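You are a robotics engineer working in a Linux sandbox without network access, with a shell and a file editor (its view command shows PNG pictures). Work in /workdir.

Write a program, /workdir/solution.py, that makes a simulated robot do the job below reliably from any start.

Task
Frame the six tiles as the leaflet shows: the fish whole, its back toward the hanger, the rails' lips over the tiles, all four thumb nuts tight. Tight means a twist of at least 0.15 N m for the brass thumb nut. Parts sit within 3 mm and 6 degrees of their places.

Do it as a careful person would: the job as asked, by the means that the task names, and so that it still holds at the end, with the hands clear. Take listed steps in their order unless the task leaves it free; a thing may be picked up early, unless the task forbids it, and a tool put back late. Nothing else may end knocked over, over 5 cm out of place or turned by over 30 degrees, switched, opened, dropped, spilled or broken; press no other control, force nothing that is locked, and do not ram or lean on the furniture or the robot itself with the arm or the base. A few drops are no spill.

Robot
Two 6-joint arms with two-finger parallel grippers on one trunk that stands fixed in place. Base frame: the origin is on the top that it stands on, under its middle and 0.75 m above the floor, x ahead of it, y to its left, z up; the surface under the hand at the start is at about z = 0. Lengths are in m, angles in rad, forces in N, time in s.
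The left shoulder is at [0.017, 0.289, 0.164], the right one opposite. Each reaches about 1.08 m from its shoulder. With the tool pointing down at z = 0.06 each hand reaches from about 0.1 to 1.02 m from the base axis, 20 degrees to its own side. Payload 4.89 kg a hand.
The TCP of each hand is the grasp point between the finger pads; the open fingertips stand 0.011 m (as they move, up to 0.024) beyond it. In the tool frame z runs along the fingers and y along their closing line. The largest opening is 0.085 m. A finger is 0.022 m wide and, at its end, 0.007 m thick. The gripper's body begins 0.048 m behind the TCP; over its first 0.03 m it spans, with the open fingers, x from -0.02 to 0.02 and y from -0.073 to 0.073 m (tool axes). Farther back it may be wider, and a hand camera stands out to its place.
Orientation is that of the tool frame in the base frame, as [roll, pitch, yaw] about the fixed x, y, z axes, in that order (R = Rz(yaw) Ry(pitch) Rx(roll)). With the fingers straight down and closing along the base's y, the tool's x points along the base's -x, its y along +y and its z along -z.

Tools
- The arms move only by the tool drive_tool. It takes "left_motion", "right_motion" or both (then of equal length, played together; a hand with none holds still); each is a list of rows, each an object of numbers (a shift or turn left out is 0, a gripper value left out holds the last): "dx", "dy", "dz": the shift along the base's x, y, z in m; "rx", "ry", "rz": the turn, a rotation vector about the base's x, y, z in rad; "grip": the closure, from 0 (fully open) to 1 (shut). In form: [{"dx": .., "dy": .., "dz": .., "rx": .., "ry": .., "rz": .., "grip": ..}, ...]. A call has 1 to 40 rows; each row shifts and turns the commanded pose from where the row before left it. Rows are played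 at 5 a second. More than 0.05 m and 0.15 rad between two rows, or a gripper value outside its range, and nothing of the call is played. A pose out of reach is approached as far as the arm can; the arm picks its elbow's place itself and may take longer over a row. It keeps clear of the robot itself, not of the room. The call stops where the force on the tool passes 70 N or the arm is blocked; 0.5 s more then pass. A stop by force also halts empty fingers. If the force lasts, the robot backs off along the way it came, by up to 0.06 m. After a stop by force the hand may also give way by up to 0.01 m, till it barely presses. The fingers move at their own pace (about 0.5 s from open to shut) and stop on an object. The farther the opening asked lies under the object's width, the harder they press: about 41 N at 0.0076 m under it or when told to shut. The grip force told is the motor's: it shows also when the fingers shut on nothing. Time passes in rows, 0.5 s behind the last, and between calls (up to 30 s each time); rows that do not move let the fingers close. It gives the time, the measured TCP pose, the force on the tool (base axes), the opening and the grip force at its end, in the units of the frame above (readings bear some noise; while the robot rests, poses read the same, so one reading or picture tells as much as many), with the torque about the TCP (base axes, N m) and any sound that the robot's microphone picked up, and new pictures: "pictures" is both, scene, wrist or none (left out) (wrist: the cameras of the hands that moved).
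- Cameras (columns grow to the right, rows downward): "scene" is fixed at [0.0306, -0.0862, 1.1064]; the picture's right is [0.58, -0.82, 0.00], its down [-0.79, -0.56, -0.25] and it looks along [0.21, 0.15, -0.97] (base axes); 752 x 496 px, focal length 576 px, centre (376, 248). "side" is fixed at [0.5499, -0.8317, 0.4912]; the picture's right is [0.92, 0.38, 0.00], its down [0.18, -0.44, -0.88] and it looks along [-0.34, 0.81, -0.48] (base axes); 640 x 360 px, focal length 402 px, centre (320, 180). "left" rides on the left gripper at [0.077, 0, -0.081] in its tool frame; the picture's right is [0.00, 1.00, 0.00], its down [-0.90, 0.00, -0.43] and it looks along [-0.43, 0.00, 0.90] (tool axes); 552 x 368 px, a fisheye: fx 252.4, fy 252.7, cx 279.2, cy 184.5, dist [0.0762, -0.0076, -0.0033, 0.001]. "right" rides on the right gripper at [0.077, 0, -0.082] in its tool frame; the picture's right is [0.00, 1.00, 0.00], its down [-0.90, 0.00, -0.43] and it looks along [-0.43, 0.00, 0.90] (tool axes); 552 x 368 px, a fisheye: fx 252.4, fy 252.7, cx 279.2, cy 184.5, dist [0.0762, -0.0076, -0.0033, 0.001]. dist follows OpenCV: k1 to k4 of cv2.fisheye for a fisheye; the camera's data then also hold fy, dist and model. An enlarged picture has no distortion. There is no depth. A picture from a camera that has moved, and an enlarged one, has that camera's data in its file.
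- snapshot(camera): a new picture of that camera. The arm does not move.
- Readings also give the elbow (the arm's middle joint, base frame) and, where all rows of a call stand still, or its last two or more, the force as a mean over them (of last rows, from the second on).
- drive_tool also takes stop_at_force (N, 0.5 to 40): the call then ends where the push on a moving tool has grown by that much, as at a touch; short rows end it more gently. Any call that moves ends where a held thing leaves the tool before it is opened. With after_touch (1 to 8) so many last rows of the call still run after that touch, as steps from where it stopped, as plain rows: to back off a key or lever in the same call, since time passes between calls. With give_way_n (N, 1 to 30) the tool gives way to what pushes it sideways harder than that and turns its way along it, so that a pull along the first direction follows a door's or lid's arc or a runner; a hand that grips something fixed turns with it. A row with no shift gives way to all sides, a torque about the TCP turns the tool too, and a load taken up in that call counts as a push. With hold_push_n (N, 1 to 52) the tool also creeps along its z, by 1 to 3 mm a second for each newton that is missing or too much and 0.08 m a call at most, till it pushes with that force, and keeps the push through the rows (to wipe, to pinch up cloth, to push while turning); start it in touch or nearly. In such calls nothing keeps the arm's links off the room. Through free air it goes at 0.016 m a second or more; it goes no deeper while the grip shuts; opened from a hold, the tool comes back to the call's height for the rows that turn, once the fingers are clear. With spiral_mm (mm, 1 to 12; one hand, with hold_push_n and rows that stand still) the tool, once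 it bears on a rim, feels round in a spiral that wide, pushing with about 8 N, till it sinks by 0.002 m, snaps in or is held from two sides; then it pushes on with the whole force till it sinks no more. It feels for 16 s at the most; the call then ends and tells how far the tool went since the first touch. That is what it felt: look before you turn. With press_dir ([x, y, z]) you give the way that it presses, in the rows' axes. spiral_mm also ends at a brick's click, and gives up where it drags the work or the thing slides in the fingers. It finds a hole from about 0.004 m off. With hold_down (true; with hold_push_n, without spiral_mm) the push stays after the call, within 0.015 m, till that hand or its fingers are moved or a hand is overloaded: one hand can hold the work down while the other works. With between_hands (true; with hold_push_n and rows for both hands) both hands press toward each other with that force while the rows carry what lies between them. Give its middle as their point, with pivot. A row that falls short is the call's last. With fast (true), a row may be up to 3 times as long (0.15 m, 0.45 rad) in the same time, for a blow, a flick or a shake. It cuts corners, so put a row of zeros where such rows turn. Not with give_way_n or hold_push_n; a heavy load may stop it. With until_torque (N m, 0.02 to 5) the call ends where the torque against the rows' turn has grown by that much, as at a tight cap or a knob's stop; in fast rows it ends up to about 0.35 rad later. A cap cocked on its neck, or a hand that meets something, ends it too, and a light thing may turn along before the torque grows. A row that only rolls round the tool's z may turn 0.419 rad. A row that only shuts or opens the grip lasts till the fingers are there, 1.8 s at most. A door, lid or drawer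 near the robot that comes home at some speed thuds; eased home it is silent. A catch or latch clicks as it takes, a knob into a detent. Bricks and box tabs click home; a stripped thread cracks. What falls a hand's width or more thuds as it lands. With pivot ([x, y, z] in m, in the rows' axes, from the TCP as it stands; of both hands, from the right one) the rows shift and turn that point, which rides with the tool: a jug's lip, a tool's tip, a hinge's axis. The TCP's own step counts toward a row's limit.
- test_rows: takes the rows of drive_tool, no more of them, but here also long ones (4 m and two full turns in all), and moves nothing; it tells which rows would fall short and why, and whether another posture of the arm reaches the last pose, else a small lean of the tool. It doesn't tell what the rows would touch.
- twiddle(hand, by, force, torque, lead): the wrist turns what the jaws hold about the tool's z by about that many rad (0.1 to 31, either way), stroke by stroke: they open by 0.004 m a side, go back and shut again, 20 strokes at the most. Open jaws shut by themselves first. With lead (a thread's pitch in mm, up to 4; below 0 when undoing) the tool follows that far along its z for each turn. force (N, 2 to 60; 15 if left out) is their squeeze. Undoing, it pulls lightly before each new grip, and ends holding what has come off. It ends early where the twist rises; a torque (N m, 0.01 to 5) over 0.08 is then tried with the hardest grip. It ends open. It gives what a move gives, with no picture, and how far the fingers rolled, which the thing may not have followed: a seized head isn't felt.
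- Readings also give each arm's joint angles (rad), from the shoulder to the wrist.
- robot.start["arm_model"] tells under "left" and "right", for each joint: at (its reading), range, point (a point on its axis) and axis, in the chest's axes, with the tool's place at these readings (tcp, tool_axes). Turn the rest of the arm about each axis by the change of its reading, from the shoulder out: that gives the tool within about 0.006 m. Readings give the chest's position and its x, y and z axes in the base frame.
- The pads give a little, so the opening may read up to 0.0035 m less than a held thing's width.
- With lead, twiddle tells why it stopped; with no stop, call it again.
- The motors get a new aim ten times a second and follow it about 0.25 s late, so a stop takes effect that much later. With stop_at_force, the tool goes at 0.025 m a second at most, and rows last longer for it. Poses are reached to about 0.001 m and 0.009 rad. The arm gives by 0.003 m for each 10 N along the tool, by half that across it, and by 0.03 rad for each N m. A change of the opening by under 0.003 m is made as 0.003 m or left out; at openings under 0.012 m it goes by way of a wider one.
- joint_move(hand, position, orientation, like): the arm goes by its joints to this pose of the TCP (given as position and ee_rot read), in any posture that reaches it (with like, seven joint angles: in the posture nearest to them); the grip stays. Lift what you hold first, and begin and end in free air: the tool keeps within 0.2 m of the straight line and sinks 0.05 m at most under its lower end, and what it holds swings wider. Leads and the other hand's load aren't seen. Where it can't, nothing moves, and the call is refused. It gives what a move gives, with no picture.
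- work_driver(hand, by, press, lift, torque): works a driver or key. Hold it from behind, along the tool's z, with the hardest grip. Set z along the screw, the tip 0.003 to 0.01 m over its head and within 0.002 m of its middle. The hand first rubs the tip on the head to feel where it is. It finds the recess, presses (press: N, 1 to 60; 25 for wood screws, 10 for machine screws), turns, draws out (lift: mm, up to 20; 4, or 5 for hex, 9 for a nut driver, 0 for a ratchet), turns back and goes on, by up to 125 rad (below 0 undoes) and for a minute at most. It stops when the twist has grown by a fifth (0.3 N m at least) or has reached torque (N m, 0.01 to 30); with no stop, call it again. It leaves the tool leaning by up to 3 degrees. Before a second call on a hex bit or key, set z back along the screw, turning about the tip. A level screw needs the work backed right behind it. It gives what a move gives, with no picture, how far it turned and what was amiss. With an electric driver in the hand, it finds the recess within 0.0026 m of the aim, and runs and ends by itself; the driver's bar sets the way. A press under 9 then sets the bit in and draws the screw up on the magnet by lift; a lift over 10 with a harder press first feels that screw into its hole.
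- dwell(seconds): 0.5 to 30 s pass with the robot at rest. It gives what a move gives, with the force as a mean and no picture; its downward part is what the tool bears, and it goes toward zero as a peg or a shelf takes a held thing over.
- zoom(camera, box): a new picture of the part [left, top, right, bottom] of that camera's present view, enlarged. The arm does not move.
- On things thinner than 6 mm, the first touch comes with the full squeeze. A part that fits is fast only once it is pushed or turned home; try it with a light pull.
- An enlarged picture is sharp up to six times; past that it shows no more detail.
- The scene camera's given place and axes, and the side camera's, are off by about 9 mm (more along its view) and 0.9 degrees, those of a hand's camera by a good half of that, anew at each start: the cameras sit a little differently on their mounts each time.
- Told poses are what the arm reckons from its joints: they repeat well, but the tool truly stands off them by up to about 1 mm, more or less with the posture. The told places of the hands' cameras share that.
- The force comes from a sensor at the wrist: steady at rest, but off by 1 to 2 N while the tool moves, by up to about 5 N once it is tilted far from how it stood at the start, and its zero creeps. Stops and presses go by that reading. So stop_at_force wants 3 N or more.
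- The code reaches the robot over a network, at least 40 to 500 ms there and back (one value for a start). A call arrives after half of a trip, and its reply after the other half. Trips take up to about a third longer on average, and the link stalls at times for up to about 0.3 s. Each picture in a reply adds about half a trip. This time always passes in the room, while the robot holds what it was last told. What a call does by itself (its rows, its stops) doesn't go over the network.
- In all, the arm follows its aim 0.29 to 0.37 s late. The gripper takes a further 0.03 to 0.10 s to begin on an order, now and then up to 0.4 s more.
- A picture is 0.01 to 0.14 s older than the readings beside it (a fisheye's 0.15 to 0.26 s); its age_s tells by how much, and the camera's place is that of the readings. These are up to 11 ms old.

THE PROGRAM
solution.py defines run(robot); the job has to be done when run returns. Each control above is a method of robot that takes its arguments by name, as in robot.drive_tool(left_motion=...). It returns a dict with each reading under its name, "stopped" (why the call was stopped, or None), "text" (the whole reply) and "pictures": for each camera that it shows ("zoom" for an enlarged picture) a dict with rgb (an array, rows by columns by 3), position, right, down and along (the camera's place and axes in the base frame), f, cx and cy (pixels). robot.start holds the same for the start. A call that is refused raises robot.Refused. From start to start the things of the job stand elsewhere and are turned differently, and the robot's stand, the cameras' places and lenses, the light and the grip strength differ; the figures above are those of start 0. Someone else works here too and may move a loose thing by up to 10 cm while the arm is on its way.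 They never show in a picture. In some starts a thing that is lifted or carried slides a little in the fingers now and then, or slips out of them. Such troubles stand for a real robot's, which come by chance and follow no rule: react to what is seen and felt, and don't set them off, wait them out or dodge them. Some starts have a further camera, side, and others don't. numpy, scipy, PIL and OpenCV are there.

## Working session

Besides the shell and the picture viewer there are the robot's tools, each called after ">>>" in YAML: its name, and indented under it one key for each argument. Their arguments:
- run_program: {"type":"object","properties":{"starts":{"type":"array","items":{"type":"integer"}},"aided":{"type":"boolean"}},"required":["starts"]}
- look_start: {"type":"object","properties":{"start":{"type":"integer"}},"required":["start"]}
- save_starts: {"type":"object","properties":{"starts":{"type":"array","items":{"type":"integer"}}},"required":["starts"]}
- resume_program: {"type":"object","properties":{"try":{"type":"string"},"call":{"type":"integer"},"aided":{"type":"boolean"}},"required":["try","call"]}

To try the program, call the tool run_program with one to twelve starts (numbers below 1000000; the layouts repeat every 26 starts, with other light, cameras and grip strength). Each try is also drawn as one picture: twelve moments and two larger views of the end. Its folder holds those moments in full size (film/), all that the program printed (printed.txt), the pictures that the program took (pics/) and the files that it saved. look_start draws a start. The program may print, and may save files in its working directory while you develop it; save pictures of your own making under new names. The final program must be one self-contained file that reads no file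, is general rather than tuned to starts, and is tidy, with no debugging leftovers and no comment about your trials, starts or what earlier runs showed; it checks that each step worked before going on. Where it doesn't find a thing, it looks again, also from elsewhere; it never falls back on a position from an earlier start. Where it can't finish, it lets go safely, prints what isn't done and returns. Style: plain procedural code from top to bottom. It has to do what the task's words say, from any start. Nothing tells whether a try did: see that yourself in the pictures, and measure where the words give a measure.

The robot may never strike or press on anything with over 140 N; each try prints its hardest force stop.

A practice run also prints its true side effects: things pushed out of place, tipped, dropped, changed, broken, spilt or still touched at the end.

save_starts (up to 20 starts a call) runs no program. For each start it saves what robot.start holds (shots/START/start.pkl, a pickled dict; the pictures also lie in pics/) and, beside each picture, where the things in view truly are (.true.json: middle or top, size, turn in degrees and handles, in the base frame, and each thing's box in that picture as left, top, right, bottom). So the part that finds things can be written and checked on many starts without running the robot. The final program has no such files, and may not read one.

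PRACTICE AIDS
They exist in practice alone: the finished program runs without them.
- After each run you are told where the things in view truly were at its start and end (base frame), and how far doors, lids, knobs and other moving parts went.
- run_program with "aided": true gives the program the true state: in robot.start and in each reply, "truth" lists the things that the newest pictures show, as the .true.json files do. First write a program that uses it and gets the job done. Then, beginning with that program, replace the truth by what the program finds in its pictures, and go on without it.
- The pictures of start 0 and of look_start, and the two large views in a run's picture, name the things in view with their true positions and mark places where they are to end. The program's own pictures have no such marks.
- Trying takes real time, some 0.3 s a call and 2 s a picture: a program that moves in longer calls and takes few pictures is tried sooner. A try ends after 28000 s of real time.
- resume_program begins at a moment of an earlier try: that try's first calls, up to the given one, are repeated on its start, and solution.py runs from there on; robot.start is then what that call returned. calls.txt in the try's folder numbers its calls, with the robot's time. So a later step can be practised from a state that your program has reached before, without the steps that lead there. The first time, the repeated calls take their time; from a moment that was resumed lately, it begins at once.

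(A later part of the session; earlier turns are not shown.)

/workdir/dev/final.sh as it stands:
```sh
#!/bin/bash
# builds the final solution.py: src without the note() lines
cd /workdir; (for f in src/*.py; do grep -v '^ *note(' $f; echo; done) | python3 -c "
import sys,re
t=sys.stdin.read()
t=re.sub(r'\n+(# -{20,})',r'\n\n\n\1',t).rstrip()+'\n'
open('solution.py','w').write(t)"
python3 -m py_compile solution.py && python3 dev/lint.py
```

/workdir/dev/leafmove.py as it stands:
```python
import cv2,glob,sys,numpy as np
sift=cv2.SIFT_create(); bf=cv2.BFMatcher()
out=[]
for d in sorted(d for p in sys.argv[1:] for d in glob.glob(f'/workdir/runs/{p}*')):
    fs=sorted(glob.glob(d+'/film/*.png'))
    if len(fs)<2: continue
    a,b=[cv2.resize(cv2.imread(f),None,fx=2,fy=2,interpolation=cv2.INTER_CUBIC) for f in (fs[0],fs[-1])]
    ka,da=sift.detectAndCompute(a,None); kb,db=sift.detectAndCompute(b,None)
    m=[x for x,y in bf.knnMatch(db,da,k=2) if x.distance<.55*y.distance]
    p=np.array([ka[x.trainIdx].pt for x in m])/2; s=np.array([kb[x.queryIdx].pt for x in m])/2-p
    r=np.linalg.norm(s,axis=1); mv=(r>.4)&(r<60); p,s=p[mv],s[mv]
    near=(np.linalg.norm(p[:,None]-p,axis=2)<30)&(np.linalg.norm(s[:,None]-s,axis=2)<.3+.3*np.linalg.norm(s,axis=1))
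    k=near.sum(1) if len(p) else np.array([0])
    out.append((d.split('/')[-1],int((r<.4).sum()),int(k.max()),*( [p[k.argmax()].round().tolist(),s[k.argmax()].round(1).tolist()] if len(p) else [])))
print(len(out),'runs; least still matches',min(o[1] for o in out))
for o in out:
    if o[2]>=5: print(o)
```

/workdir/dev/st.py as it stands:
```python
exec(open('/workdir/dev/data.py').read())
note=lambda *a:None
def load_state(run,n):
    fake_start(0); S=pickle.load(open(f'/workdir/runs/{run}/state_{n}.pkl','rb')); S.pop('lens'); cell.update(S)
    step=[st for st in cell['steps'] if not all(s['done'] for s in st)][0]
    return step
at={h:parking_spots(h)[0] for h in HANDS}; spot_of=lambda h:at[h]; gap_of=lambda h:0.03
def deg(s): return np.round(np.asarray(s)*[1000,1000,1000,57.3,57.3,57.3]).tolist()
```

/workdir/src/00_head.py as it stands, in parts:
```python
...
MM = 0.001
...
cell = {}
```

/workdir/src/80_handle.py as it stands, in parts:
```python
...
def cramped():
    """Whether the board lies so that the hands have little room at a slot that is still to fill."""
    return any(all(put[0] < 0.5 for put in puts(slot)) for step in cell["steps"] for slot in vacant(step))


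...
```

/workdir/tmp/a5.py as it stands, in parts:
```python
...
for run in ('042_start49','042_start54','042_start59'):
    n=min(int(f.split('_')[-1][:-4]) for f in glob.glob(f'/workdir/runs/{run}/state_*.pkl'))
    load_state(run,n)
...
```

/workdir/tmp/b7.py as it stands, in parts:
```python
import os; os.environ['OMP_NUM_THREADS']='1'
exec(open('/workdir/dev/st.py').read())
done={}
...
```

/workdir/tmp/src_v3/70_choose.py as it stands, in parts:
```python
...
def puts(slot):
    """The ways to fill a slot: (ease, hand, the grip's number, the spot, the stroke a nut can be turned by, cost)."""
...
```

```bash
cd /workdir; grep -n "^def " src/80_handle.py src/90_job.py | tr '\n' ' '; python3 - <<'E'
import re
t=open('/workdir/src/80_handle.py').read()+'\n\n\n'+open('/workdir/src/90_job.py').read()
for m in re.finditer(r'^def (\w+)\(.*?(?=\n\n\n|\Z)',t,re.S|re.M):
    if any(k in m.group(0) for k in ('"rubbed"','"down"','"set down"')): print(m.group(0),'\n')
E
```

```text
src/80_handle.py:4:def holds(hand, width): src/80_handle.py:8:def lift(hand, load=None): src/80_handle.py:12:def lower(hand, z, force): src/80_handle.py:18:def let_go(hand, gap): src/80_handle.py:24:def measure_part(hand, part): src/80_handle.py:37:def confirm(hand, part, pick): src/80_handle.py:48:def close_on(hand, spot, gap): src/80_handle.py:58:def weight_on(hand): src/80_handle.py:62:def righted(hand, kind, grip): src/80_handle.py:73:def comes_free(hand, kind, grip, unloaded): src/80_handle.py:86:def grasp(hand, part, grip): src/80_handle.py:101:def set_down(hand, part, grip, *spots): src/80_handle.py:123:def hand_over(plan): src/80_handle.py:141:def rub(hand, trace, push): src/80_handle.py:147:def drag(hand, top, shift): src/80_handle.py:157:def shove(part): src/80_handle.py:183:def spot_board(view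): src/80_handle.py:189:def locate_board(hand, load=None): src/80_handle.py:211:def find_board_again(): src/80_handle.py:219:def cramped(): src/80_handle.py:224:def towing_shift(): src/80_handle.py:235:def tow_by(hand, spot, shift): src/80_handle.py:252:def tow_board(): src/80_handle.py:269:def measure_load(hand, load): src/80_handle.py:285:def line_up(hand, kind, load, target): src/80_handle.py:308:def seat_tile(hand, goal, offset): src/80_handle.py:321:def seat_rail(hand, goal, outward): src/80_handle.py:336:def seat_nut(hand, goal): src/80_handle.py:350:def bring_down(hand, slot, load): src/80_handle.py:367:def grip_anew(hand, start, z, gap): src/80_handle.py:375:def run_down(hand, stroke): src/80_handle.py:390:def tighten(hand, stroke, unloaded): src/80_handle.py:405:def measure_slot(hand, slot): src/80_handle.py:427:def nudge(hand, slot, outward, proud): src/80_handle.py:444:def true_up(hand, slot): src/80_handle.py:472:def finish(hand, slot, stroke, unloaded): src/90_job.py:4:def choices(parts, ways_in): src/90_job.py:14:def doubt_tiles(): src/90_job.py:21:def carry_out(plan): src/90_job.py:48:def revisit(slot): src/90_job.py:61:def fill(step): src/90_job.py:79:def work_on(step): src/90_job.py:93:def slots_done(): src/90_job.py:97:def assemble(): src/90_job.py:112:def stand_clear(): src/90_job.py:122:def run(robot): def set_down(hand, part, grip, *spots):
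    """Lays the held part on the bench at the first of these spots that the hand gets to, and notes how it lies."""
    kind = part["kind"]
    gap, load = open_gap(kind, grip), (SHAPES[kind], inv(grip))
    for spot in spots:
        there = (travel(hand, aloft(spot, gap, load), gap, load)
                 and not move(hand, spot + spot_at(z=0.02), stop_at_force=BUMP))
        if not holds(hand, grip_width(kind, grip)):
            return mislay(hand_pose(hand), True)
        if there:
            break
        cell["failures"].append((hand, spot))
    lower(hand, spot[2] - 7 * MM, 4)
    pose, held = hand_pose(hand) @ load[1], holds(hand, grip_width(kind, grip))
    note("set down", pose, held, (spot_of(hand) - spot)[2] * 1000)
    let_go(hand, gap)
    if held and pose[2, 2] > np.cos(0.25) and pose[2, 3] < 6 * MM:
        cell["parts"].append(dict(part, pose=levelled(pose, 0), range=np.inf))
    else:
        mislay(pose, True) 

def seat_tile(hand, goal, offset):
    """Sets a tile down and, with a light push on it, rubs it in between the ribs and up to those that it is near."""
    left = lower(hand, goal[2] - 3 * MM, 4) - goal[2]
    if left > 4 * MM:
        note("caught", left * 1000)
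        return False
    to_and_fro = [] if abs(offset[0]) > 0.5 * MM else [(x * MM, 0) for x in (2, 2, -2, -2, 0)]
    inward = -np.sign(offset.round(3)) * (np.abs(offset) < STAND_OFF / 2)
    rub(hand, [*to_and_fro, inward * (OFF_THE_RIBS + RIB_PLAY)], 4)
    note("down", left * 1000, (spot_of(hand) - goal)[2] * 1000, cell["board"][:3, :2].T @ (spot_of(hand) - goal)[:3] * 1000, cell["reading"][hand + "_ft_force"])
    return True 

def seat_rail(hand, goal, outward):
    """Slips a rail over its studs, rubbing it round where it catches on them or on a lap, and draws it outward."""
    for aim, enough, force in ((9.5 * MM, 13 * MM, 4), (-2 * MM, 3.5 * MM, 8)):
        z = lower(hand, goal[2] + aim, force)
        note("rail at", (spot_of(hand) - goal) * 1000, cell["reading"][hand + "_ft_force"], cell["reading"][hand + "_moment"])
        if z > goal[2] + enough:
            rub(hand, RUBBING, force + 2)
            note("rubbed", (spot_of(hand) - goal) * 1000, cell["reading"][hand + "_ft_force"], cell["reading"][hand + "_moment"])
        if spot_of(hand)[2] > goal[2] + enough:
            return False
        if aim > 0:
            move(hand, spot_of(hand) + spot_at(*1.5 * MM * outward))
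    return True 
```

```bash
cd /workdir; dev/final.sh; cp solution.py tmp/final_v4.py; wc -l solution.py; grep -n "note(\|truth\|pickle\|open(" solution.py; md5sum solution.py
```

```text
unused globals ['run'] dups set()
fit_pose unused {'view'}
long [] lines 2440
2440 solution.py
9b58c51b8bf25091df015c2b3f4bece5  solution.py
```

>>> run_program:
  starts: [132,133,134,135,136,137,138,139,140,141,142,143]

```text
start 132: the program ran to its end; ended at 1344 s after 727 calls; force stops 0; side effects: none; picture: runs/054_start132/film.png
truly, at the start (base frame, m): picture backboard middle [0.234, -0.012, 0.019], turned -178.0 degrees; blue picture tile middle [0.268, 0.237, 0.005], turned -103.0 degrees; pink picture tile middle [0.178, 0.163, 0.005], turned 42.0 degrees; yellow picture tile middle [0.1, 0.265, 0.005], turned -66.0 degrees; green picture tile middle [0.448, 0.271, 0.005], turned -13.0 degrees; purple picture tile middle [0.337, 0.163, 0.005], turned -85.0 degrees; orange picture tile middle [0.257, 0.327, 0.005], turned -172.0 degrees; short frame rail middle [0.075, -0.219, 0.008], turned 168.0 degrees; long frame rail middle [0.454, 0.047, 0.008], turned -67.0 degrees; short frame rail middle [0.375, -0.298, 0.008], turned 178.0 degrees; long frame rail middle [0.411, -0.194, 0.008], turned -17.0 degrees; brass thumb nut middle [0.288, -0.374, 0.007], turned -95.0 degrees; brass thumb nut middle [0.192, -0.167, 0.007], turned -110.0 degrees; brass thumb nut middle [0.374, -0.1, 0.007], turned -146.0 degrees; brass thumb nut middle [0.373, -0.422, 0.007], turned 84.0 degrees; tile picture leaflet middle [0.619, -0.03, 0.133], turned -90.0 degrees
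truly, at the end (base frame, m): picture backboard middle [0.27, -0.024, 0.019], turned -172.0 degrees; blue picture tile middle [0.323, -0.033, 0.019], turned -172.0 degrees; pink picture tile middle [0.272, -0.039, 0.019], turned -172.0 degrees; yellow picture tile middle [0.222, -0.046, 0.019], turned -172.0 degrees; green picture tile middle [0.316, 0.018, 0.019], turned -172.0 degrees; purple picture tile middle [0.265, 0.012, 0.019], turned -172.0 degrees; orange picture tile middle [0.214, 0.005, 0.019], turned -172.0 degrees; short frame rail middle [0.183, -0.025, 0.022], turned -82.0 degrees; long frame rail middle [0.26, 0.046, 0.021], turned -172.0 degrees; short frame rail middle [0.352, -0.001, 0.022], turned 98.0 degrees; long frame rail middle [0.276, -0.073, 0.021], turned 8.0 degrees; brass thumb nut middle [0.174, 0.036, 0.036], turned -112.0 degrees; brass thumb nut middle [0.19, -0.086, 0.036], turned -141.0 degrees; brass thumb nut middle [0.363, -0.062, 0.036], turned -157.0 degrees; brass thumb nut middle [0.346, 0.06, 0.036], turned 67.0 degrees; brass ball ring middle [0.223, 0.713, 0.027], turned -90.0 degrees
The frame is finished.

start 133: the program ran to its end; ended at 1278 s after 679 calls; force stops 0; side effects: none; picture: runs/054_start133/film.png
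truly, at the start (base frame, m): picture backboard middle [0.23, 0.011, 0.019], turned -148.0 degrees; blue picture tile middle [0.318, 0.308, 0.005], turned -101.0 degrees; pink picture tile middle [0.354, 0.414, 0.005], turned 175.0 degrees; yellow picture tile middle [0.268, 0.388, 0.005], turned -98.0 degrees; green picture tile middle [0.502, 0.33, 0.005], turned -158.0 degrees; purple picture tile middle [0.286, 0.182, 0.005], turned -80.0 degrees; orange picture tile middle [0.146, 0.275, 0.005], turned 134.0 degrees; short frame rail middle [0.4, -0.192, 0.008], turned 98.0 degrees; long frame rail middle [0.417, 0.158, 0.008], turned -90.0 degrees; short frame rail middle [0.162, -0.196, 0.008], turned 167.0 degrees; long frame rail middle [0.464, -0.059, 0.008], turned -83.0 degrees; brass thumb nut middle [0.412, -0.426, 0.007], turned -92.0 degrees; brass thumb nut middle [0.212, -0.306, 0.007], turned 52.0 degrees; brass thumb nut middle [0.521, -0.249, 0.007], turned -146.0 degrees; brass thumb nut middle [0.404, -0.323, 0.007], turned 40.0 degrees; tile picture leaflet middle [0.617, 0.013, 0.133], turned -93.0 degrees
truly, at the end (base frame, m): picture backboard middle [0.228, 0.008, 0.019], turned -148.0 degrees; blue picture tile middle [0.279, 0.021, 0.019], turned -148.0 degrees; pink picture tile middle [0.236, -0.004, 0.019], turned -148.0 degrees; yellow picture tile middle [0.192, -0.032, 0.019], turned -148.0 degrees; green picture tile middle [0.252, 0.066, 0.019], turned -149.0 degrees; purple picture tile middle [0.209, 0.038, 0.019], turned -148.0 degrees; orange picture tile middle [0.166, 0.012, 0.019], turned -148.0 degrees; short frame rail middle [0.295, 0.062, 0.022], turned 122.0 degrees; long frame rail middle [0.255, -0.034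, 0.021], turned 32.0 degrees; short frame rail middle [0.15, -0.028, 0.022], turned -58.0 degrees; long frame rail middle [0.191, 0.068, 0.021], turned -149.0 degrees; brass thumb nut middle [0.116, 0.024, 0.036], turned -101.0 degrees; brass thumb nut middle [0.181, -0.081, 0.036], turned 1.0 degrees; brass thumb nut middle [0.264, 0.115, 0.036], turned -176.0 degrees; brass thumb nut middle [0.329, 0.01, 0.036], turned 54.0 degrees; steel spindle middle [0.233, 0.689, 0.041], turned 90.0 degrees
The frame is finished.

start 134: the program ran to its end; ended at 1688 s after 851 calls; force stops 0; side effects: none; picture: runs/054_start134/film.png
truly, at the start (base frame, m): picture backboard middle [0.266, 0.02, 0.019], turned -90.0 degrees; blue picture tile middle [0.019, 0.213, 0.005], turned 136.0 degrees; pink picture tile middle [0.089, 0.054, 0.005], turned -165.0 degrees; yellow picture tile middle [0.329, 0.255, 0.005], turned 156.0 degrees; green picture tile middle [0.249, 0.434, 0.005], turned 44.0 degrees; purple picture tile middle [0.19, 0.269, 0.005], turned 58.0 degrees; orange picture tile middle [0.464, 0.299, 0.005], turned -150.0 degrees; short frame rail middle [-0.015, -0.192, 0.008], turned -64.0 degrees; long frame rail middle [0.291, 0.161, 0.008], turned 177.0 degrees; short frame rail middle [0.119, -0.129, 0.008], turned 0.0 degrees; long frame rail middle [0.413, -0.045, 0.008], turned 108.0 degrees; brass thumb nut middle [0.133, -0.03, 0.007], turned 109.0 degrees; brass thumb nut middle [0.196, -0.384, 0.007], turned -162.0 degrees; brass thumb nut middle [0.27, -0.352, 0.007], turned -158.0 degrees; brass thumb nut middle [0.311, -0.245, 0.007], turned 63.0 degrees; tile picture leaflet middle [0.576, -0.002, 0.133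], turned -89.0 degrees
truly, at the end (base frame, m): picture backboard middle [0.263, 0.013, 0.019], turned -89.0 degrees; blue picture tile middle [0.277, 0.064, 0.019], turned -89.0 degrees; pink picture tile middle [0.277, 0.013, 0.019], turned -89.0 degrees; yellow picture tile middle [0.278, -0.038, 0.019], turned -89.0 degrees; green picture tile middle [0.226, 0.063, 0.019], turned -89.0 degrees; purple picture tile middle [0.227, 0.012, 0.019], turned -89.0 degrees; orange picture tile middle [0.228, -0.038, 0.019], turned -89.0 degrees; short frame rail middle [0.251, 0.098, 0.022], turned -179.0 degrees; long frame rail middle [0.192, 0.011, 0.021], turned -89.0 degrees; short frame rail middle [0.254, -0.073, 0.022], turned 1.0 degrees; long frame rail middle [0.312, 0.013, 0.021], turned 91.0 degrees; brass thumb nut middle [0.192, -0.076, 0.036], turned 59.0 degrees; brass thumb nut middle [0.189, 0.099, 0.036], turned -130.0 degrees; brass thumb nut middle [0.313, 0.101, 0.036], turned 173.0 degrees; brass thumb nut middle [0.315, -0.074, 0.036], turned 27.0 degrees; plaster mould leaflet middle [0.359, -0.87, 0.133], turned -90.0 degrees
A tile has slipped out of the fingers.
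A tile has slipped out of the fingers.
A tile has slipped out of the fingers.
A nut has slipped out of the fingers.
The frame is finished.

start 135: the program ran to its end; ended at 1523 s after 830 calls; force stops 0; side effects: none; picture: runs/054_start135/film.png
truly, at the start (base frame, m): picture backboard middle [0.294, -0.039, 0.019], turned -83.0 degrees; blue picture tile middle [0.445, 0.044, 0.005], turned 171.0 degrees; pink picture tile middle [0.179, 0.125, 0.005], turned -108.0 degrees; yellow picture tile middle [0.094, 0.174, 0.005], turned 36.0 degrees; green picture tile middle [0.381, 0.298, 0.005], turned -49.0 degrees; purple picture tile middle [0.221, 0.256, 0.005], turned -100.0 degrees; orange picture tile middle [0.222, 0.342, 0.005], turned 52.0 degrees; short frame rail middle [0.336, -0.209, 0.008], turned -1.0 degrees; long frame rail middle [0.463, 0.317, 0.008], turned -90.0 degrees; short frame rail middle [0.172, -0.233, 0.008], turned -171.0 degrees; long frame rail middle [0.408, -0.397, 0.008], turned 163.0 degrees; brass thumb nut middle [0.146, -0.086, 0.007], turned 96.0 degrees; brass thumb nut middle [0.191, -0.376, 0.007], turned -119.0 degrees; brass thumb nut middle [0.079, -0.023, 0.007], turned 130.0 degrees; brass thumb nut middle [0.425, -0.305, 0.007], turned 32.0 degrees; tile picture leaflet middle [0.622, -0.094, 0.133], turned -89.0 degrees
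truly, at the end (base frame, m): picture backboard middle [0.295, -0.042, 0.019], turned -84.0 degrees; blue picture tile middle [0.304, 0.011, 0.019], turned -84.0 degrees; pink picture tile middle [0.309, -0.04, 0.019], turned -84.0 degrees; yellow picture tile middle [0.314, -0.091, 0.019], turned -84.0 degrees; green picture tile middle [0.252, 0.006, 0.019], turned -84.0 degrees; purple picture tile middle [0.258, -0.045, 0.019], turned -84.0 degrees; orange picture tile middle [0.263, -0.096, 0.019], turned -84.0 degrees; short frame rail middle [0.293, -0.129, 0.022], turned 6.0 degrees; long frame rail middle [0.224, -0.049, 0.021], turned -84.0 degrees; short frame rail middle [0.275, 0.042, 0.022], turned -174.0 degrees; long frame rail middle [0.343, -0.037, 0.021], turned 96.0 degrees; brass thumb nut middle [0.231, -0.136, 0.036], turned 65.0 degrees; brass thumb nut middle [0.214, 0.037, 0.036], turned -140.0 degrees; brass thumb nut middle [0.336, 0.05, 0.036], turned 136.0 degrees; brass thumb nut middle [0.354, -0.124, 0.036], turned -16.0 degrees; small turntable leaflet middle [0.429, 0.86, 0.133], turned -90.0 degrees
A long rail has slipped out of the fingers.
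A long rail has slipped out of the fingers.
A long rail has slipped out of the fingers.
The frame is finished.

start 136: the program ran to its end; ended at 1286 s after 663 calls; force stops 0; side effects: none; picture: runs/054_start136/film.png
truly, at the start (base frame, m): picture backboard middle [0.315, 0.028, 0.019], turned -96.0 degrees; blue picture tile middle [0.202, 0.2, 0.005], turned -31.0 degrees; pink picture tile middle [0.119, 0.008, 0.005], turned -133.0 degrees; yellow picture tile middle [0.278, 0.287, 0.005], turned -11.0 degrees; green picture tile middle [0.331, 0.391, 0.005], turned -46.0 degrees; purple picture tile middle [0.424, -0.144, 0.005], turned 151.0 degrees; orange picture tile middle [0.135, -0.113, 0.005], turned 57.0 degrees; short frame rail middle [0.264, -0.464, 0.008], turned -83.0 degrees; long frame rail middle [0.469, 0.263, 0.008], turned 18.0 degrees; short frame rail middle [0.204, -0.294, 0.008], turned -9.0 degrees; long frame rail middle [0.443, -0.43, 0.008], turned -97.0 degrees; brass thumb nut middle [0.317, -0.483, 0.007], turned -7.0 degrees; brass thumb nut middle [0.544, -0.29, 0.007], turned -90.0 degrees; brass thumb nut middle [0.375, -0.337, 0.007], turned 131.0 degrees; brass thumb nut middle [0.166, -0.215, 0.007], turned -123.0 degrees; unfired bud vase middle [0.58, -0.51, 0.038], turned -90.0 degrees
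truly, at the end (base frame, m): picture backboard middle [0.315, 0.027, 0.019], turned -96.0 degrees; blue picture tile middle [0.335, 0.076, 0.019], turned -96.0 degrees; pink picture tile middle [0.329, 0.025, 0.019], turned -96.0 degrees; yellow picture tile middle [0.324, -0.025, 0.019], turned -96.0 degrees; green picture tile middle [0.284, 0.081, 0.019], turned -96.0 degrees; purple picture tile middle [0.279, 0.031, 0.019], turned -96.0 degrees; orange picture tile middle [0.274, -0.02, 0.019], turned -96.0 degrees; short frame rail middle [0.313, 0.112, 0.022], turned 174.0 degrees; long frame rail middle [0.363, 0.021, 0.021], turned 84.0 degrees; short frame rail middle [0.296, -0.058, 0.022], turned -6.0 degrees; long frame rail middle [0.244, 0.034, 0.021], turned -96.0 degrees; brass thumb nut middle [0.234, -0.053, 0.036], turned -23.0 degrees; brass thumb nut middle [0.374, 0.109, 0.036], turned -105.0 degrees; brass thumb nut middle [0.357, -0.065, 0.036], turned 116.0 degrees; brass thumb nut middle [0.251, 0.121, 0.036], turned -139.0 degrees; steel spindle middle [0.233, 0.639, 0.041], turned 90.0 degrees
The frame is finished.

start 137: the program ran to its end; ended at 1406 s after 832 calls; force stops 0; side effects: none; picture: runs/054_start137/film.png
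truly, at the start (base frame, m): picture backboard middle [0.189, -0.015, 0.019], turned -149.0 degrees; blue picture tile middle [0.397, 0.032, 0.005], turned -95.0 degrees; pink picture tile middle [0.118, 0.156, 0.005], turned 11.0 degrees; yellow picture tile middle [0.288, 0.26, 0.005], turned -137.0 degrees; green picture tile middle [0.126, 0.257, 0.005], turned 178.0 degrees; purple picture tile middle [0.348, 0.364, 0.005], turned 80.0 degrees; orange picture tile middle [0.049, 0.284, 0.005], turned 75.0 degrees; short frame rail middle [0.442, -0.427, 0.008], turned 99.0 degrees; long frame rail middle [0.357, 0.186, 0.008], turned -91.0 degrees; short frame rail middle [0.221, -0.373, 0.008], turned 14.0 degrees; long frame rail middle [0.383, -0.224, 0.008], turned 93.0 degrees; brass thumb nut middle [-0.01, -0.248, 0.007], turned 62.0 degrees; brass thumb nut middle [0.094, -0.189, 0.007], turned 22.0 degrees; brass thumb nut middle [0.236, -0.218, 0.007], turned -31.0 degrees; brass thumb nut middle [0.138, -0.276, 0.007], turned 119.0 degrees; tile picture leaflet middle [0.556, -0.031, 0.133], turned -93.0 degrees
truly, at the end (base frame, m): picture backboard middle [0.236, -0.009, 0.019], turned -149.0 degrees; blue picture tile middle [0.287, 0.005, 0.019], turned -149.0 degrees; pink picture tile middle [0.243, -0.022, 0.019], turned -149.0 degrees; yellow picture tile middle [0.2, -0.047, 0.019], turned -149.0 degrees; green picture tile middle [0.261, 0.048, 0.019], turned -149.0 degrees; purple picture tile middle [0.217, 0.022, 0.019], turned -150.0 degrees; orange picture tile middle [0.174, -0.003, 0.019], turned -149.0 degrees; short frame rail middle [0.304, 0.044, 0.022], turned 121.0 degrees; long frame rail middle [0.2, 0.052, 0.021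], turned -149.0 degrees; short frame rail middle [0.157, -0.043, 0.022], turned -59.0 degrees; long frame rail middle [0.262, -0.051, 0.021], turned 30.0 degrees; brass thumb nut middle [0.124, 0.009, 0.036], turned 74.0 degrees; brass thumb nut middle [0.337, -0.008, 0.036], turned 55.0 degrees; brass thumb nut middle [0.187, -0.097, 0.036], turned -27.0 degrees; brass thumb nut middle [0.274, 0.098, 0.036], turned 87.0 degrees; small turntable leaflet middle [0.379, 0.86, 0.133], turned -90.0 degrees
A tile has slipped out of the fingers.
The frame is finished.

start 138: the program ran to its end; ended at 1791 s after 852 calls; force stops 0; side effects: none; picture: runs/054_start138/film.png
truly, at the start (base frame, m): picture backboard middle [0.197, -0.162, 0.019], turned -145.0 degrees; blue picture tile middle [0.432, 0.23, 0.005], turned -6.0 degrees; pink picture tile middle [0.205, 0.043, 0.005], turned 97.0 degrees; yellow picture tile middle [0.142, 0.263, 0.005], turned -113.0 degrees; green picture tile middle [0.301, 0.3, 0.005], turned 82.0 degrees; purple picture tile middle [0.365, 0.032, 0.005], turned -20.0 degrees; orange picture tile middle [0.281, 0.043, 0.005], turned -143.0 degrees; short frame rail middle [0.485, -0.226, 0.008], turned -82.0 degrees; long frame rail middle [0.456, 0.001, 0.008], turned 85.0 degrees; short frame rail middle [0.33, -0.424, 0.008], turned 4.0 degrees; long frame rail middle [0.433, -0.28, 0.008], turned 90.0 degrees; brass thumb nut middle [0.506, -0.472, 0.007], turned -18.0 degrees; brass thumb nut middle [0.226, -0.39, 0.007], turned -106.0 degrees; brass thumb nut middle [0.366, -0.141, 0.007], turned -66.0 degrees; brass thumb nut middle [0.364, -0.265, 0.007], turned 106.0 degrees; tile picture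 leaflet middle [0.625, -0.134, 0.133], turned -90.0 degrees
truly, at the end (base frame, m): picture backboard middle [0.199, -0.164, 0.019], turned -145.0 degrees; blue picture tile middle [0.249, -0.147, 0.019], turned -145.0 degrees; pink picture tile middle [0.208, -0.177, 0.019], turned -145.0 degrees; yellow picture tile middle [0.166, -0.206, 0.019], turned -145.0 degrees; green picture tile middle [0.22, -0.106, 0.019], turned -145.0 degrees; purple picture tile middle [0.178, -0.135, 0.019], turned -145.0 degrees; orange picture tile middle [0.136, -0.164, 0.019], turned -145.0 degrees; short frame rail middle [0.123, -0.204, 0.022], turned -55.0 degrees; long frame rail middle [0.227, -0.204, 0.021], turned 35.0 degrees; short frame rail middle [0.263, -0.106, 0.022], turned 125.0 degrees; long frame rail middle [0.158, -0.106, 0.021], turned -145.0 degrees; brass thumb nut middle [0.229, -0.055, 0.036], turned 27.0 degrees; brass thumb nut middle [0.086, -0.154, 0.036], turned -139.0 degrees; brass thumb nut middle [0.299, -0.156, 0.036], turned -112.0 degrees; brass thumb nut middle [0.156, -0.256, 0.036], turned 84.0 degrees; small turntable leaflet middle [0.428, 0.76, 0.133], turned -90.0 degrees
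A short rail has slipped out of the fingers.
A long rail has slipped out of the fingers.
A long rail has slipped out of the fingers.
A nut has slipped out of the fingers.
The frame is finished.

start 139: the program ran to its end; ended at 1193 s after 721 calls; force stops 0; side effects: none; picture: runs/054_start139/film.png
truly, at the start (base frame, m): picture backboard middle [0.348, -0.038, 0.019], turned -84.0 degrees; blue picture tile middle [0.57, 0.226, 0.005], turned -94.0 degrees; pink picture tile middle [0.193, 0.326, 0.005], turned 135.0 degrees; yellow picture tile middle [0.249, 0.12, 0.005], turned 98.0 degrees; green picture tile middle [0.403, 0.212, 0.005], turned -67.0 degrees; purple picture tile middle [0.21, 0.205, 0.005], turned -95.0 degrees; orange picture tile middle [0.361, 0.128, 0.005], turned 16.0 degrees; short frame rail middle [0.144, -0.241, 0.008], turned 21.0 degrees; long frame rail middle [0.137, 0.052, 0.008], turned -115.0 degrees; short frame rail middle [0.234, -0.39, 0.008], turned -171.0 degrees; long frame rail middle [0.359, -0.183, 0.008], turned -2.0 degrees; brass thumb nut middle [0.466, -0.303, 0.007], turned -35.0 degrees; brass thumb nut middle [0.268, -0.45, 0.007], turned 133.0 degrees; brass thumb nut middle [0.388, -0.396, 0.007], turned 137.0 degrees; brass thumb nut middle [0.312, -0.314, 0.007], turned -39.0 degrees; tile picture leaflet middle [0.631, -0.029, 0.133], turned -91.0 degrees
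truly, at the end (base frame, m): picture backboard middle [0.347, -0.032, 0.019], turned -83.0 degrees; blue picture tile middle [0.356, 0.02, 0.019], turned -83.0 degrees; pink picture tile middle [0.362, -0.03, 0.019], turned -83.0 degrees; yellow picture tile middle [0.369, -0.081, 0.019], turned -82.0 degrees; green picture tile middle [0.304, 0.014, 0.019], turned -83.0 degrees; purple picture tile middle [0.312, -0.036, 0.019], turned -83.0 degrees; orange picture tile middle [0.318, -0.087, 0.019], turned -83.0 degrees; short frame rail middle [0.347, -0.118, 0.022], turned 7.0 degrees; long frame rail middle [0.277, -0.04, 0.021], turned -83.0 degrees; short frame rail middle [0.326, 0.051, 0.022], turned -173.0 degrees; long frame rail middle [0.396, -0.026, 0.021], turned 97.0 degrees; brass thumb nut middle [0.408, -0.112, 0.036], turned -76.0 degrees; brass thumb nut middle [0.265, 0.046, 0.036], turned 135.0 degrees; brass thumb nut middle [0.387, 0.061, 0.036], turned 103.0 degrees; brass thumb nut middle [0.286, -0.127, 0.036], turned -87.0 degrees; red mould hoop middle [0.215, -0.74, 0.007], turned -92.0 degrees
The frame is finished.

start 140: the program ran to its end; ended at 1502 s after 734 calls; force stops 0; side effects: none; picture: runs/054_start140/film.png
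truly, at the start (base frame, m): picture backboard middle [0.259, -0.028, 0.019], turned -151.0 degrees; blue picture tile middle [0.41, 0.21, 0.005], turned -174.0 degrees; pink picture tile middle [0.431, 0.329, 0.005], turned 142.0 degrees; yellow picture tile middle [0.333, 0.228, 0.005], turned -8.0 degrees; green picture tile middle [0.172, 0.348, 0.005], turned -173.0 degrees; purple picture tile middle [0.338, 0.152, 0.005], turned -97.0 degrees; orange picture tile middle [0.266, 0.164, 0.005], turned -93.0 degrees; short frame rail middle [0.284, -0.249, 0.008], turned -2.0 degrees; long frame rail middle [0.46, 0.034, 0.008], turned -97.0 degrees; short frame rail middle [0.38, -0.376, 0.008], turned -85.0 degrees; long frame rail middle [0.433, -0.18, 0.008], turned 90.0 degrees; brass thumb nut middle [0.324, -0.185, 0.007], turned -109.0 degrees; brass thumb nut middle [0.206, -0.322, 0.007], turned 111.0 degrees; brass thumb nut middle [0.326, -0.359, 0.007], turned 3.0 degrees; brass thumb nut middle [0.253, -0.183, 0.007], turned -109.0 degrees; tile picture leaflet middle [0.622, -0.045, 0.133], turned -90.0 degrees
truly, at the end (base frame, m): picture backboard middle [0.257, -0.028, 0.019], turned -152.0 degrees; blue picture tile middle [0.308, -0.017, 0.019], turned -152.0 degrees; pink picture tile middle [0.263, -0.041, 0.019], turned -152.0 degrees; yellow picture tile middle [0.219, -0.064, 0.019], turned -152.0 degrees; green picture tile middle [0.285, 0.027, 0.019], turned -152.0 degrees; purple picture tile middle [0.24, 0.005, 0.019], turned -152.0 degrees; orange picture tile middle [0.195, -0.019, 0.019], turned -152.0 degrees; short frame rail middle [0.176, -0.058, 0.022], turned -63.0 degrees; long frame rail middle [0.224, 0.035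, 0.021], turned -153.0 degrees; short frame rail middle [0.327, 0.022, 0.022], turned 118.0 degrees; long frame rail middle [0.28, -0.072, 0.021], turned 28.0 degrees; brass thumb nut middle [0.358, -0.033, 0.036], turned -122.0 degrees; brass thumb nut middle [0.146, -0.004, 0.036], turned 60.0 degrees; brass thumb nut middle [0.301, 0.077, 0.036], turned -32.0 degrees; brass thumb nut middle [0.203, -0.113, 0.036], turned -152.0 degrees; steel spindle middle [0.233, 0.639, 0.041], turned 90.0 degrees
The frame is finished.

start 141: the program ran to its end; ended at 1238 s after 701 calls; force stops 0; side effects: none; picture: runs/054_start141/film.png
truly, at the start (base frame, m): picture backboard middle [0.335, 0.01, 0.019], turned -91.0 degrees; blue picture tile middle [0.205, 0.384, 0.005], turned -152.0 degrees; pink picture tile middle [0.542, 0.31, 0.005], turned 0.0 degrees; yellow picture tile middle [0.102, 0.091, 0.005], turned 32.0 degrees; green picture tile middle [0.359, 0.315, 0.005], turned 66.0 degrees; purple picture tile middle [0.183, 0.06, 0.005], turned 97.0 degrees; orange picture tile middle [0.135, 0.232, 0.005], turned -40.0 degrees; short frame rail middle [0.346, -0.207, 0.008], turned -76.0 degrees; long frame rail middle [0.294, 0.203, 0.008], turned -8.0 degrees; short frame rail middle [0.158, -0.13, 0.008], turned 74.0 degrees; long frame rail middle [0.357, -0.336, 0.008], turned -2.0 degrees; brass thumb nut middle [0.268, -0.477, 0.007], turned -127.0 degrees; brass thumb nut middle [0.425, -0.155, 0.007], turned -124.0 degrees; brass thumb nut middle [0.553, -0.285, 0.007], turned 99.0 degrees; brass thumb nut middle [0.069, -0.31, 0.007], turned -82.0 degrees; tile picture leaflet middle [0.629, 0.033, 0.133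], turned -90.0 degrees
truly, at the end (base frame, m): picture backboard middle [0.335, 0.01, 0.019], turned -92.0 degrees; blue picture tile middle [0.351, 0.06, 0.019], turned -93.0 degrees; pink picture tile middle [0.349, 0.009, 0.019], turned -92.0 degrees; yellow picture tile middle [0.347, -0.042, 0.019], turned -92.0 degrees; green picture tile middle [0.301, 0.062, 0.019], turned -92.0 degrees; purple picture tile middle [0.299, 0.012, 0.019], turned -92.0 degrees; orange picture tile middle [0.296, -0.04, 0.019], turned -93.0 degrees; short frame rail middle [0.32, -0.075, 0.022], turned -2.0 degrees; long frame rail middle [0.264, 0.012, 0.021], turned -92.0 degrees; short frame rail middle [0.327, 0.095, 0.022], turned 177.0 degrees; long frame rail middle [0.384, 0.008, 0.021], turned 88.0 degrees; brass thumb nut middle [0.265, 0.1, 0.036], turned -136.0 degrees; brass thumb nut middle [0.382, -0.079, 0.036], turned -152.0 degrees; brass thumb nut middle [0.259, -0.075, 0.036], turned 70.0 degrees; brass thumb nut middle [0.389, 0.095, 0.036], turned -90.0 degrees; steel spindle middle [0.233, 0.639, 0.041], turned 90.0 degrees
A tile has slipped out of the fingers.
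The frame is finished.

start 142: the program ran to its end; ended at 1318 s after 726 calls; force stops 0; side effects: none; picture: runs/054_start142/film.png
truly, at the start (base frame, m): picture backboard middle [0.275, -0.056, 0.019], turned -91.0 degrees; blue picture tile middle [0.208, 0.326, 0.005], turned 159.0 degrees; pink picture tile middle [0.12, 0.019, 0.005], turned -43.0 degrees; yellow picture tile middle [0.404, 0.007, 0.005], turned 96.0 degrees; green picture tile middle [0.053, 0.245, 0.005], turned -20.0 degrees; purple picture tile middle [0.244, 0.136, 0.005], turned 5.0 degrees; orange picture tile middle [0.302, 0.351, 0.005], turned -125.0 degrees; short frame rail middle [0.318, -0.402, 0.008], turned 90.0 degrees; long frame rail middle [0.367, 0.184, 0.008], turned 129.0 degrees; short frame rail middle [0.403, -0.194, 0.008], turned 87.0 degrees; long frame rail middle [0.456, -0.334, 0.008], turned -168.0 degrees; brass thumb nut middle [0.207, -0.241, 0.007], turned -73.0 degrees; brass thumb nut middle [0.076, -0.071, 0.007], turned 118.0 degrees; brass thumb nut middle [0.146, -0.047, 0.007], turned -132.0 degrees; brass thumb nut middle [0.169, -0.324, 0.007], turned -48.0 degrees; tile picture leaflet middle [0.569, -0.03, 0.133], turned -90.0 degrees
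truly, at the end (base frame, m): picture backboard middle [0.274, -0.055, 0.019], turned -91.0 degrees; blue picture tile middle [0.29, -0.003, 0.019], turned -91.0 degrees; pink picture tile middle [0.289, -0.054, 0.019], turned -91.0 degrees; yellow picture tile middle [0.288, -0.106, 0.019], turned -91.0 degrees; green picture tile middle [0.239, -0.002, 0.019], turned -91.0 degrees; purple picture tile middle [0.238, -0.054, 0.019], turned -91.0 degrees; orange picture tile middle [0.237, -0.104, 0.019], turned -91.0 degrees; short frame rail middle [0.262, -0.14, 0.022], turned -1.0 degrees; long frame rail middle [0.324, -0.055, 0.021], turned 89.0 degrees; short frame rail middle [0.265, 0.031, 0.022], turned 179.0 degrees; long frame rail middle [0.204, -0.053, 0.021], turned -91.0 degrees; brass thumb nut middle [0.324, -0.143, 0.036], turned -107.0 degrees; brass thumb nut middle [0.327, 0.032, 0.036], turned 110.0 degrees; brass thumb nut middle [0.2, -0.141, 0.036], turned -165.0 degrees; brass thumb nut middle [0.203, 0.034, 0.036], turned -37.0 degrees; small turntable leaflet middle [0.379, 0.86, 0.133], turned -90.0 degrees
A tile has slipped out of the fingers.
A short rail has slipped out of the fingers.
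The frame is finished.

start 143: the program ran to its end; ended at 1523 s after 706 calls; force stops 0; side effects: none; picture: runs/054_start143/film.png
truly, at the start (base frame, m): picture backboard middle [0.316, 0.02, 0.019], turned -90.0 degrees; blue picture tile middle [0.319, 0.228, 0.005], turned -111.0 degrees; pink picture tile middle [0.206, 0.375, 0.005], turned -151.0 degrees; yellow picture tile middle [0.099, -0.026, 0.005], turned 79.0 degrees; green picture tile middle [0.435, 0.358, 0.005], turned -148.0 degrees; purple picture tile middle [0.332, 0.345, 0.005], turned 5.0 degrees; orange picture tile middle [0.141, 0.136, 0.005], turned -150.0 degrees; short frame rail middle [0.303, -0.171, 0.008], turned 33.0 degrees; long frame rail middle [0.484, 0.11, 0.008], turned -91.0 degrees; short frame rail middle [0.158, -0.144, 0.008], turned 83.0 degrees; long frame rail middle [0.455, -0.311, 0.008], turned 87.0 degrees; brass thumb nut middle [0.398, -0.303, 0.007], turned -136.0 degrees; brass thumb nut middle [0.335, -0.382, 0.007], turned 133.0 degrees; brass thumb nut middle [0.406, -0.179, 0.007], turned -158.0 degrees; brass thumb nut middle [0.172, -0.291, 0.007], turned 123.0 degrees; tile picture leaflet middle [0.617, 0.004, 0.133], turned -91.0 degrees
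truly, at the end (base frame, m): picture backboard middle [0.313, 0.019, 0.019], turned -90.0 degrees; blue picture tile middle [0.328, 0.07, 0.019], turned -91.0 degrees; pink picture tile middle [0.327, 0.018, 0.019], turned -91.0 degrees; yellow picture tile middle [0.327, -0.032, 0.019], turned -91.0 degrees; green picture tile middle [0.276, 0.07, 0.019], turned -90.0 degrees; purple picture tile middle [0.276, 0.019, 0.019], turned -91.0 degrees; orange picture tile middle [0.276, -0.033, 0.019], turned -91.0 degrees; short frame rail middle [0.301, -0.067, 0.022], turned -1.0 degrees; long frame rail middle [0.242, 0.02, 0.021], turned -91.0 degrees; short frame rail middle [0.302, 0.104, 0.022], turned 179.0 degrees; long frame rail middle [0.362, 0.018, 0.021], turned 89.0 degrees; brass thumb nut middle [0.24, -0.068, 0.036], turned -150.0 degrees; brass thumb nut middle [0.364, 0.106, 0.036], turned 116.0 degrees; brass thumb nut middle [0.363, -0.069, 0.036], turned 168.0 degrees; brass thumb nut middle [0.241, 0.107, 0.036], turned 114.0 degrees; steel spindle middle [0.233, 0.689, 0.041], turned 90.0 degrees
A tile has slipped out of the fingers.
A tile has slipped out of the fingers.
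The frame is finished.
```

```bash
cd /workdir; python3 dev/leafmove.py 054; sed -n 217,266p src/80_handle.py; for d in runs/04[2-7]*; do if grep -q towed $d/log.txt 2>/dev/null; then python3 - "$d" <<'E'
import sys,re,numpy as np
L=open(sys.argv[1]+'/log.txt').read()
B=np.array([[float(x) for x in m.split(',')[:2]] for m in re.findall(r'board \[([^\]]*)\]',L)])
r=np.linalg.norm(B-B[0],axis=1)
print(sys.argv[1],int(sys.argv[1].split('start')[-1])%26,'tows',L.count('towed'),'max %.0f end %.0f'%(r.max(),r[-1]), np.round(r[np.linspace(0,len(r)-1,12).astype(int)]).astype(int))
E
fi; done
```

```text
12 runs; least still matches 312


def cramped():
    """Whether the board lies so that the hands have little room at a slot that is still to fill."""
    return any(all(put[0] < 0.5 for put in puts(slot)) for step in cell["steps"] for slot in vacant(step))


def towing_shift():
    """The shift that brings the board toward the bench's middle, where least lies about, and keeps it near its home."""
    way = complex(*HANDIEST_PLACE - cell["home"])
    shifts = [complex(*cell["home"] - cell["board"][:2, 3]) + way * min(1, TOW / abs(way)) * np.exp(1j * turn)
              for turn in FAN]
    shifts = [spot_at(shift.real, shift.imag) * TOW / max(abs(shift), TOW) for shift in shifts]
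    balls = np.vstack([POLE] + [footprint(part["kind"], part["pose"]) for part in cell["parts"]])
    rooms = [from_things(balls, [(pose_of(shift) @ cell["board"], SHAPES["board"])]) for shift in shifts]
    return shifts[np.argmax(np.minimum(rooms, 0.01))]


def tow_by(hand, spot, shift):
    """With the hand over a spot at a bare stud: grips the stud and draws the board along. Tells whether it did."""
    before = cell["board"]
    if locate_board(hand) is None or differ(before, cell["board"], 5 * MM, 0.05):
        return False
    close_on(hand, spot_for(cell["board"] @ inv(before) @ pose_of(spot), spot[3]), STUD_GAP)
    gripped = abs(gap_of(hand) - 5 * MM) < 3 * MM
    if gripped:
        move(hand, spot_of(hand) + shift, pace=0.005, stop_at_force=20)
        cell["board"] = pose_of(shift) @ cell["board"]
    set_gap(hand, STUD_GAP)
    move(hand, at_height(spot_of(hand), 0.15), gap=FULL_GAP)
    locate_board(hand)
    note("towed", inv(before) @ cell["board"])
    return gripped


def tow_board():
    """Draws the board to where the hands have more room, by the foremost bare stud. Tells whether it lies there."""
    shift = towing_shift()
    if np.linalg.norm(shift) < DRIFT:
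        return True
    studs = sorted(((cell["board"] @ slot["pose"])[:2, 3] for slot in vacant(cell["steps"][-1])),
                   key=lambda stud: -stud @ shift[:2])
    for stud, hand, turn in product(studs, cell["hands"], np.arctan2(shift[1], shift[0]) + np.arange(4) * np.pi / 2):
        for spot in windings(hand, pose_at(*stud, FRAME_TOP + 2 * MM + fingertip_drop(0), turn)):
            roomy = clearance(hand, [spot, spot + shift], STUD_GAP) > 0.015
            if roomy and travel(hand, aloft(spot, STUD_GAP), STUD_GAP, later=[spot]):
                return tow_by(hand, spot, shift)
    return False


runs/042_start49 23 tows 1 max 5 end 1 [0 1 1 1 1 1 1 0 2 2 0 1]
runs/042_start54 2 tows 1 max 15 end 1 [0 1 0 1 1 1 0 1 1 1 2 1]
runs/042_start59 7 tows 1 max 3 end 0 [0 3 1 1 1 2 1 0 1 0 1 0]
runs/043_start85 7 tows 2 max 42 end 40 [ 0 41 41 41 42 42 40 39 39 38 42 40]
runs/044_start75 23 tows 1 max 44 end 43 [ 0 40 41 41 41 42 42 43 42 41 44 43]
runs/044_start80 2 tows 1 max 39 end 39 [ 0 37 38 37 37 37 37 37 38 39 39 39]
runs/047_start101 23 tows 1 max 43 end 40 [ 0 41 40 41 41 41 41 41 41 41 43 40]
runs/047_start106 2 tows 1 max 37 end 35 [ 0 37 37 37 37 36 36 36 35 35 35 35]
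```

```bash
cd /workdir; grep -n "def puts" -A32 src/70_choose.py; cat > tmp/b9.py <<'E'
import os; os.environ['OMP_NUM_THREADS']='1'
exec(open('/workdir/dev/st.py').read())
for run in ('043_start85','044_start75','047_start106'):
    f=sorted(glob.glob(f'/workdir/runs/{run}/state_*.pkl'),key=lambda f:int(f.split('_')[-1][:-4]))[0]
    load_state(run,int(f.split('_')[-1][:-4]))
    B=cell['board'].copy(); d=B[:2,3]-cell['home']; u=d/np.linalg.norm(d)
    for t in (0,20,28,32,35,38,42):
        cell['board']=B.copy(); cell['board'][:2,3]=cell['home']+u*t*MM
        w=[(round(float(max([p[0] for p in puts(s)]+[-1])),2),s['name']) for st in cell['steps'] for s in st]
        print(run,t,cramped(),sorted(w)[:3])
E
timeout 550 python3 tmp/b9.py
```

```text
125:def puts(slot):
126-    """The ways to fill a slot: (ease, hand, the grip's number, the spot, the stroke a nut can be turned by, cost)."""
127-    found, kind = [], slot["kind"]
128-    for hand, (number, grip) in product(cell["hands"], enumerate(grips(kind))):
129-        offset = stand_off(slot, grip)
130-        for spot in [] if offset is None else windings(hand, cell["board"] @ slot["pose"] @ offset @ grip):
131-            for stroke in STROKES if kind == "nut" else [0.0]:
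132-                sweep = np.linspace(spot, spot - spot_at(yaw=stroke), 1 + int(stroke / 0.3))
133-                cost = 0.5 * np.linalg.norm(offset[:2, 3]) / STAND_OFF - 0.3 * stroke
134-                found.append((ease(hand, kind, grip, sweep, []), hand, number, spot, stroke, cost))
135-                if found[-1][0] >= 1:
136-                    break
137-    return [put for put in found if put[0] > 0]
138-
139-
140-def plans(parts, ways_in):
141-    """The ways to bring one of the parts straight to a slot, given as pairs of a slot and a put; best first."""
142-    found = []
143-    for part in filter(lies_flat, parts):
144-        for pick_ease, hand, number, grip, pick in picks(part, grips(part["kind"])):
145-            for slot, (put_ease, put_hand, put_number, put, stroke, cost) in ways_in:
146-                if hand != put_hand or (number != put_number and slot["kind"] != "nut"):
147-                    continue
148-                effort = np.abs((put - pick) * SPOT_SCALE).sum() + np.abs((spot_of(hand) - pick) * SPOT_SCALE).sum()
149-                cost += 0.3 * effort + 4 * max(0, np.linalg.norm(pick[:2] - ARM_BASE[hand]) - 0.7)
150-                found.append({"part": part, "slot": slot, "hand": hand, "grip": grip, "pick": pick, "put": put,
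151-                              "stroke": stroke, "meeting": None, "ease": min(pick_ease, put_ease), "cost": cost})
152-    return sorted(found, key=lambda plan: plan["cost"] - 4 * plan["ease"])
153-
154-
155-def free_places(part):
156-    """Poses on the bench with ample room all round for this part, the nearest first."""
157-    places = [pose_at(x, y, 0, yaw_of(part["pose"]) + turn) for x in np.arange(0.14, 0.43, 0.03)
043_start85 0 True [(-1.0, 'thumb nut 3'), (0.12, 'orange tile'), (0.56, 'long rail at the belly')]
043_start85 20 True [(-1.0, 'thumb nut 3'), (1.0, 'blue tile'), (1.0, 'green tile')]
043_start85 28 True [(-1.0, 'thumb nut 3'), (1.0, 'blue tile'), (1.0, 'green tile')]
043_start85 32 True [(-1.0, 'thumb nut 3'), (1.0, 'blue tile'), (1.0, 'green tile')]
043_start85 35 True [(0.04, 'thumb nut 3'), (1.0, 'blue tile'), (1.0, 'green tile')]
043_start85 38 True [(0.22, 'thumb nut 3'), (1.0, 'blue tile'), (1.0, 'green tile')]
043_start85 42 True [(0.46, 'thumb nut 3'), (1.0, 'blue tile'), (1.0, 'green tile')]
044_start75 0 True [(-1.0, 'long rail at the belly'), (0.62, 'green tile'), (0.97, 'thumb nut 2')]
044_start75 20 True [(0.11, 'long rail at the belly'), (1.0, 'blue tile'), (1.0, 'green tile')]
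044_start75 28 False [(0.63, 'long rail at the belly'), (1.0, 'blue tile'), (1.0, 'green tile')]
044_start75 32 False [(0.89, 'long rail at the belly'), (1.0, 'blue tile'), (1.0, 'green tile')]
044_start75 35 False [(1.0, 'blue tile'), (1.0, 'green tile'), (1.0, 'long rail at the back')]
044_start75 38 False [(1.0, 'blue tile'), (1.0, 'green tile'), (1.0, 'long rail at the back')]
044_start75 42 False [(1.0, 'blue tile'), (1.0, 'green tile'), (1.0, 'long rail at the back')]
047_start106 0 True [(0.22, 'short rail at the tail'), (1.0, 'blue tile'), (1.0, 'green tile')]
047_start106 20 False [(1.0, 'blue tile'), (1.0, 'green tile'), (1.0, 'long rail at the back')]
047_start106 28 False [(1.0, 'blue tile'), (1.0, 'green tile'), (1.0, 'long rail at the back')]
047_start106 32 False [(1.0, 'blue tile'), (1.0, 'green tile'), (1.0, 'long rail at the back')]
047_start106 35 False [(1.0, 'blue tile'), (1.0, 'green tile'), (1.0, 'long rail at the back')]
047_start106 38 False [(1.0, 'blue tile'), (1.0, 'green tile'), (1.0, 'long rail at the back')]
047_start106 42 False [(1.0, 'blue tile'), (1.0, 'green tile'), (1.0, 'long rail at the back')]
```

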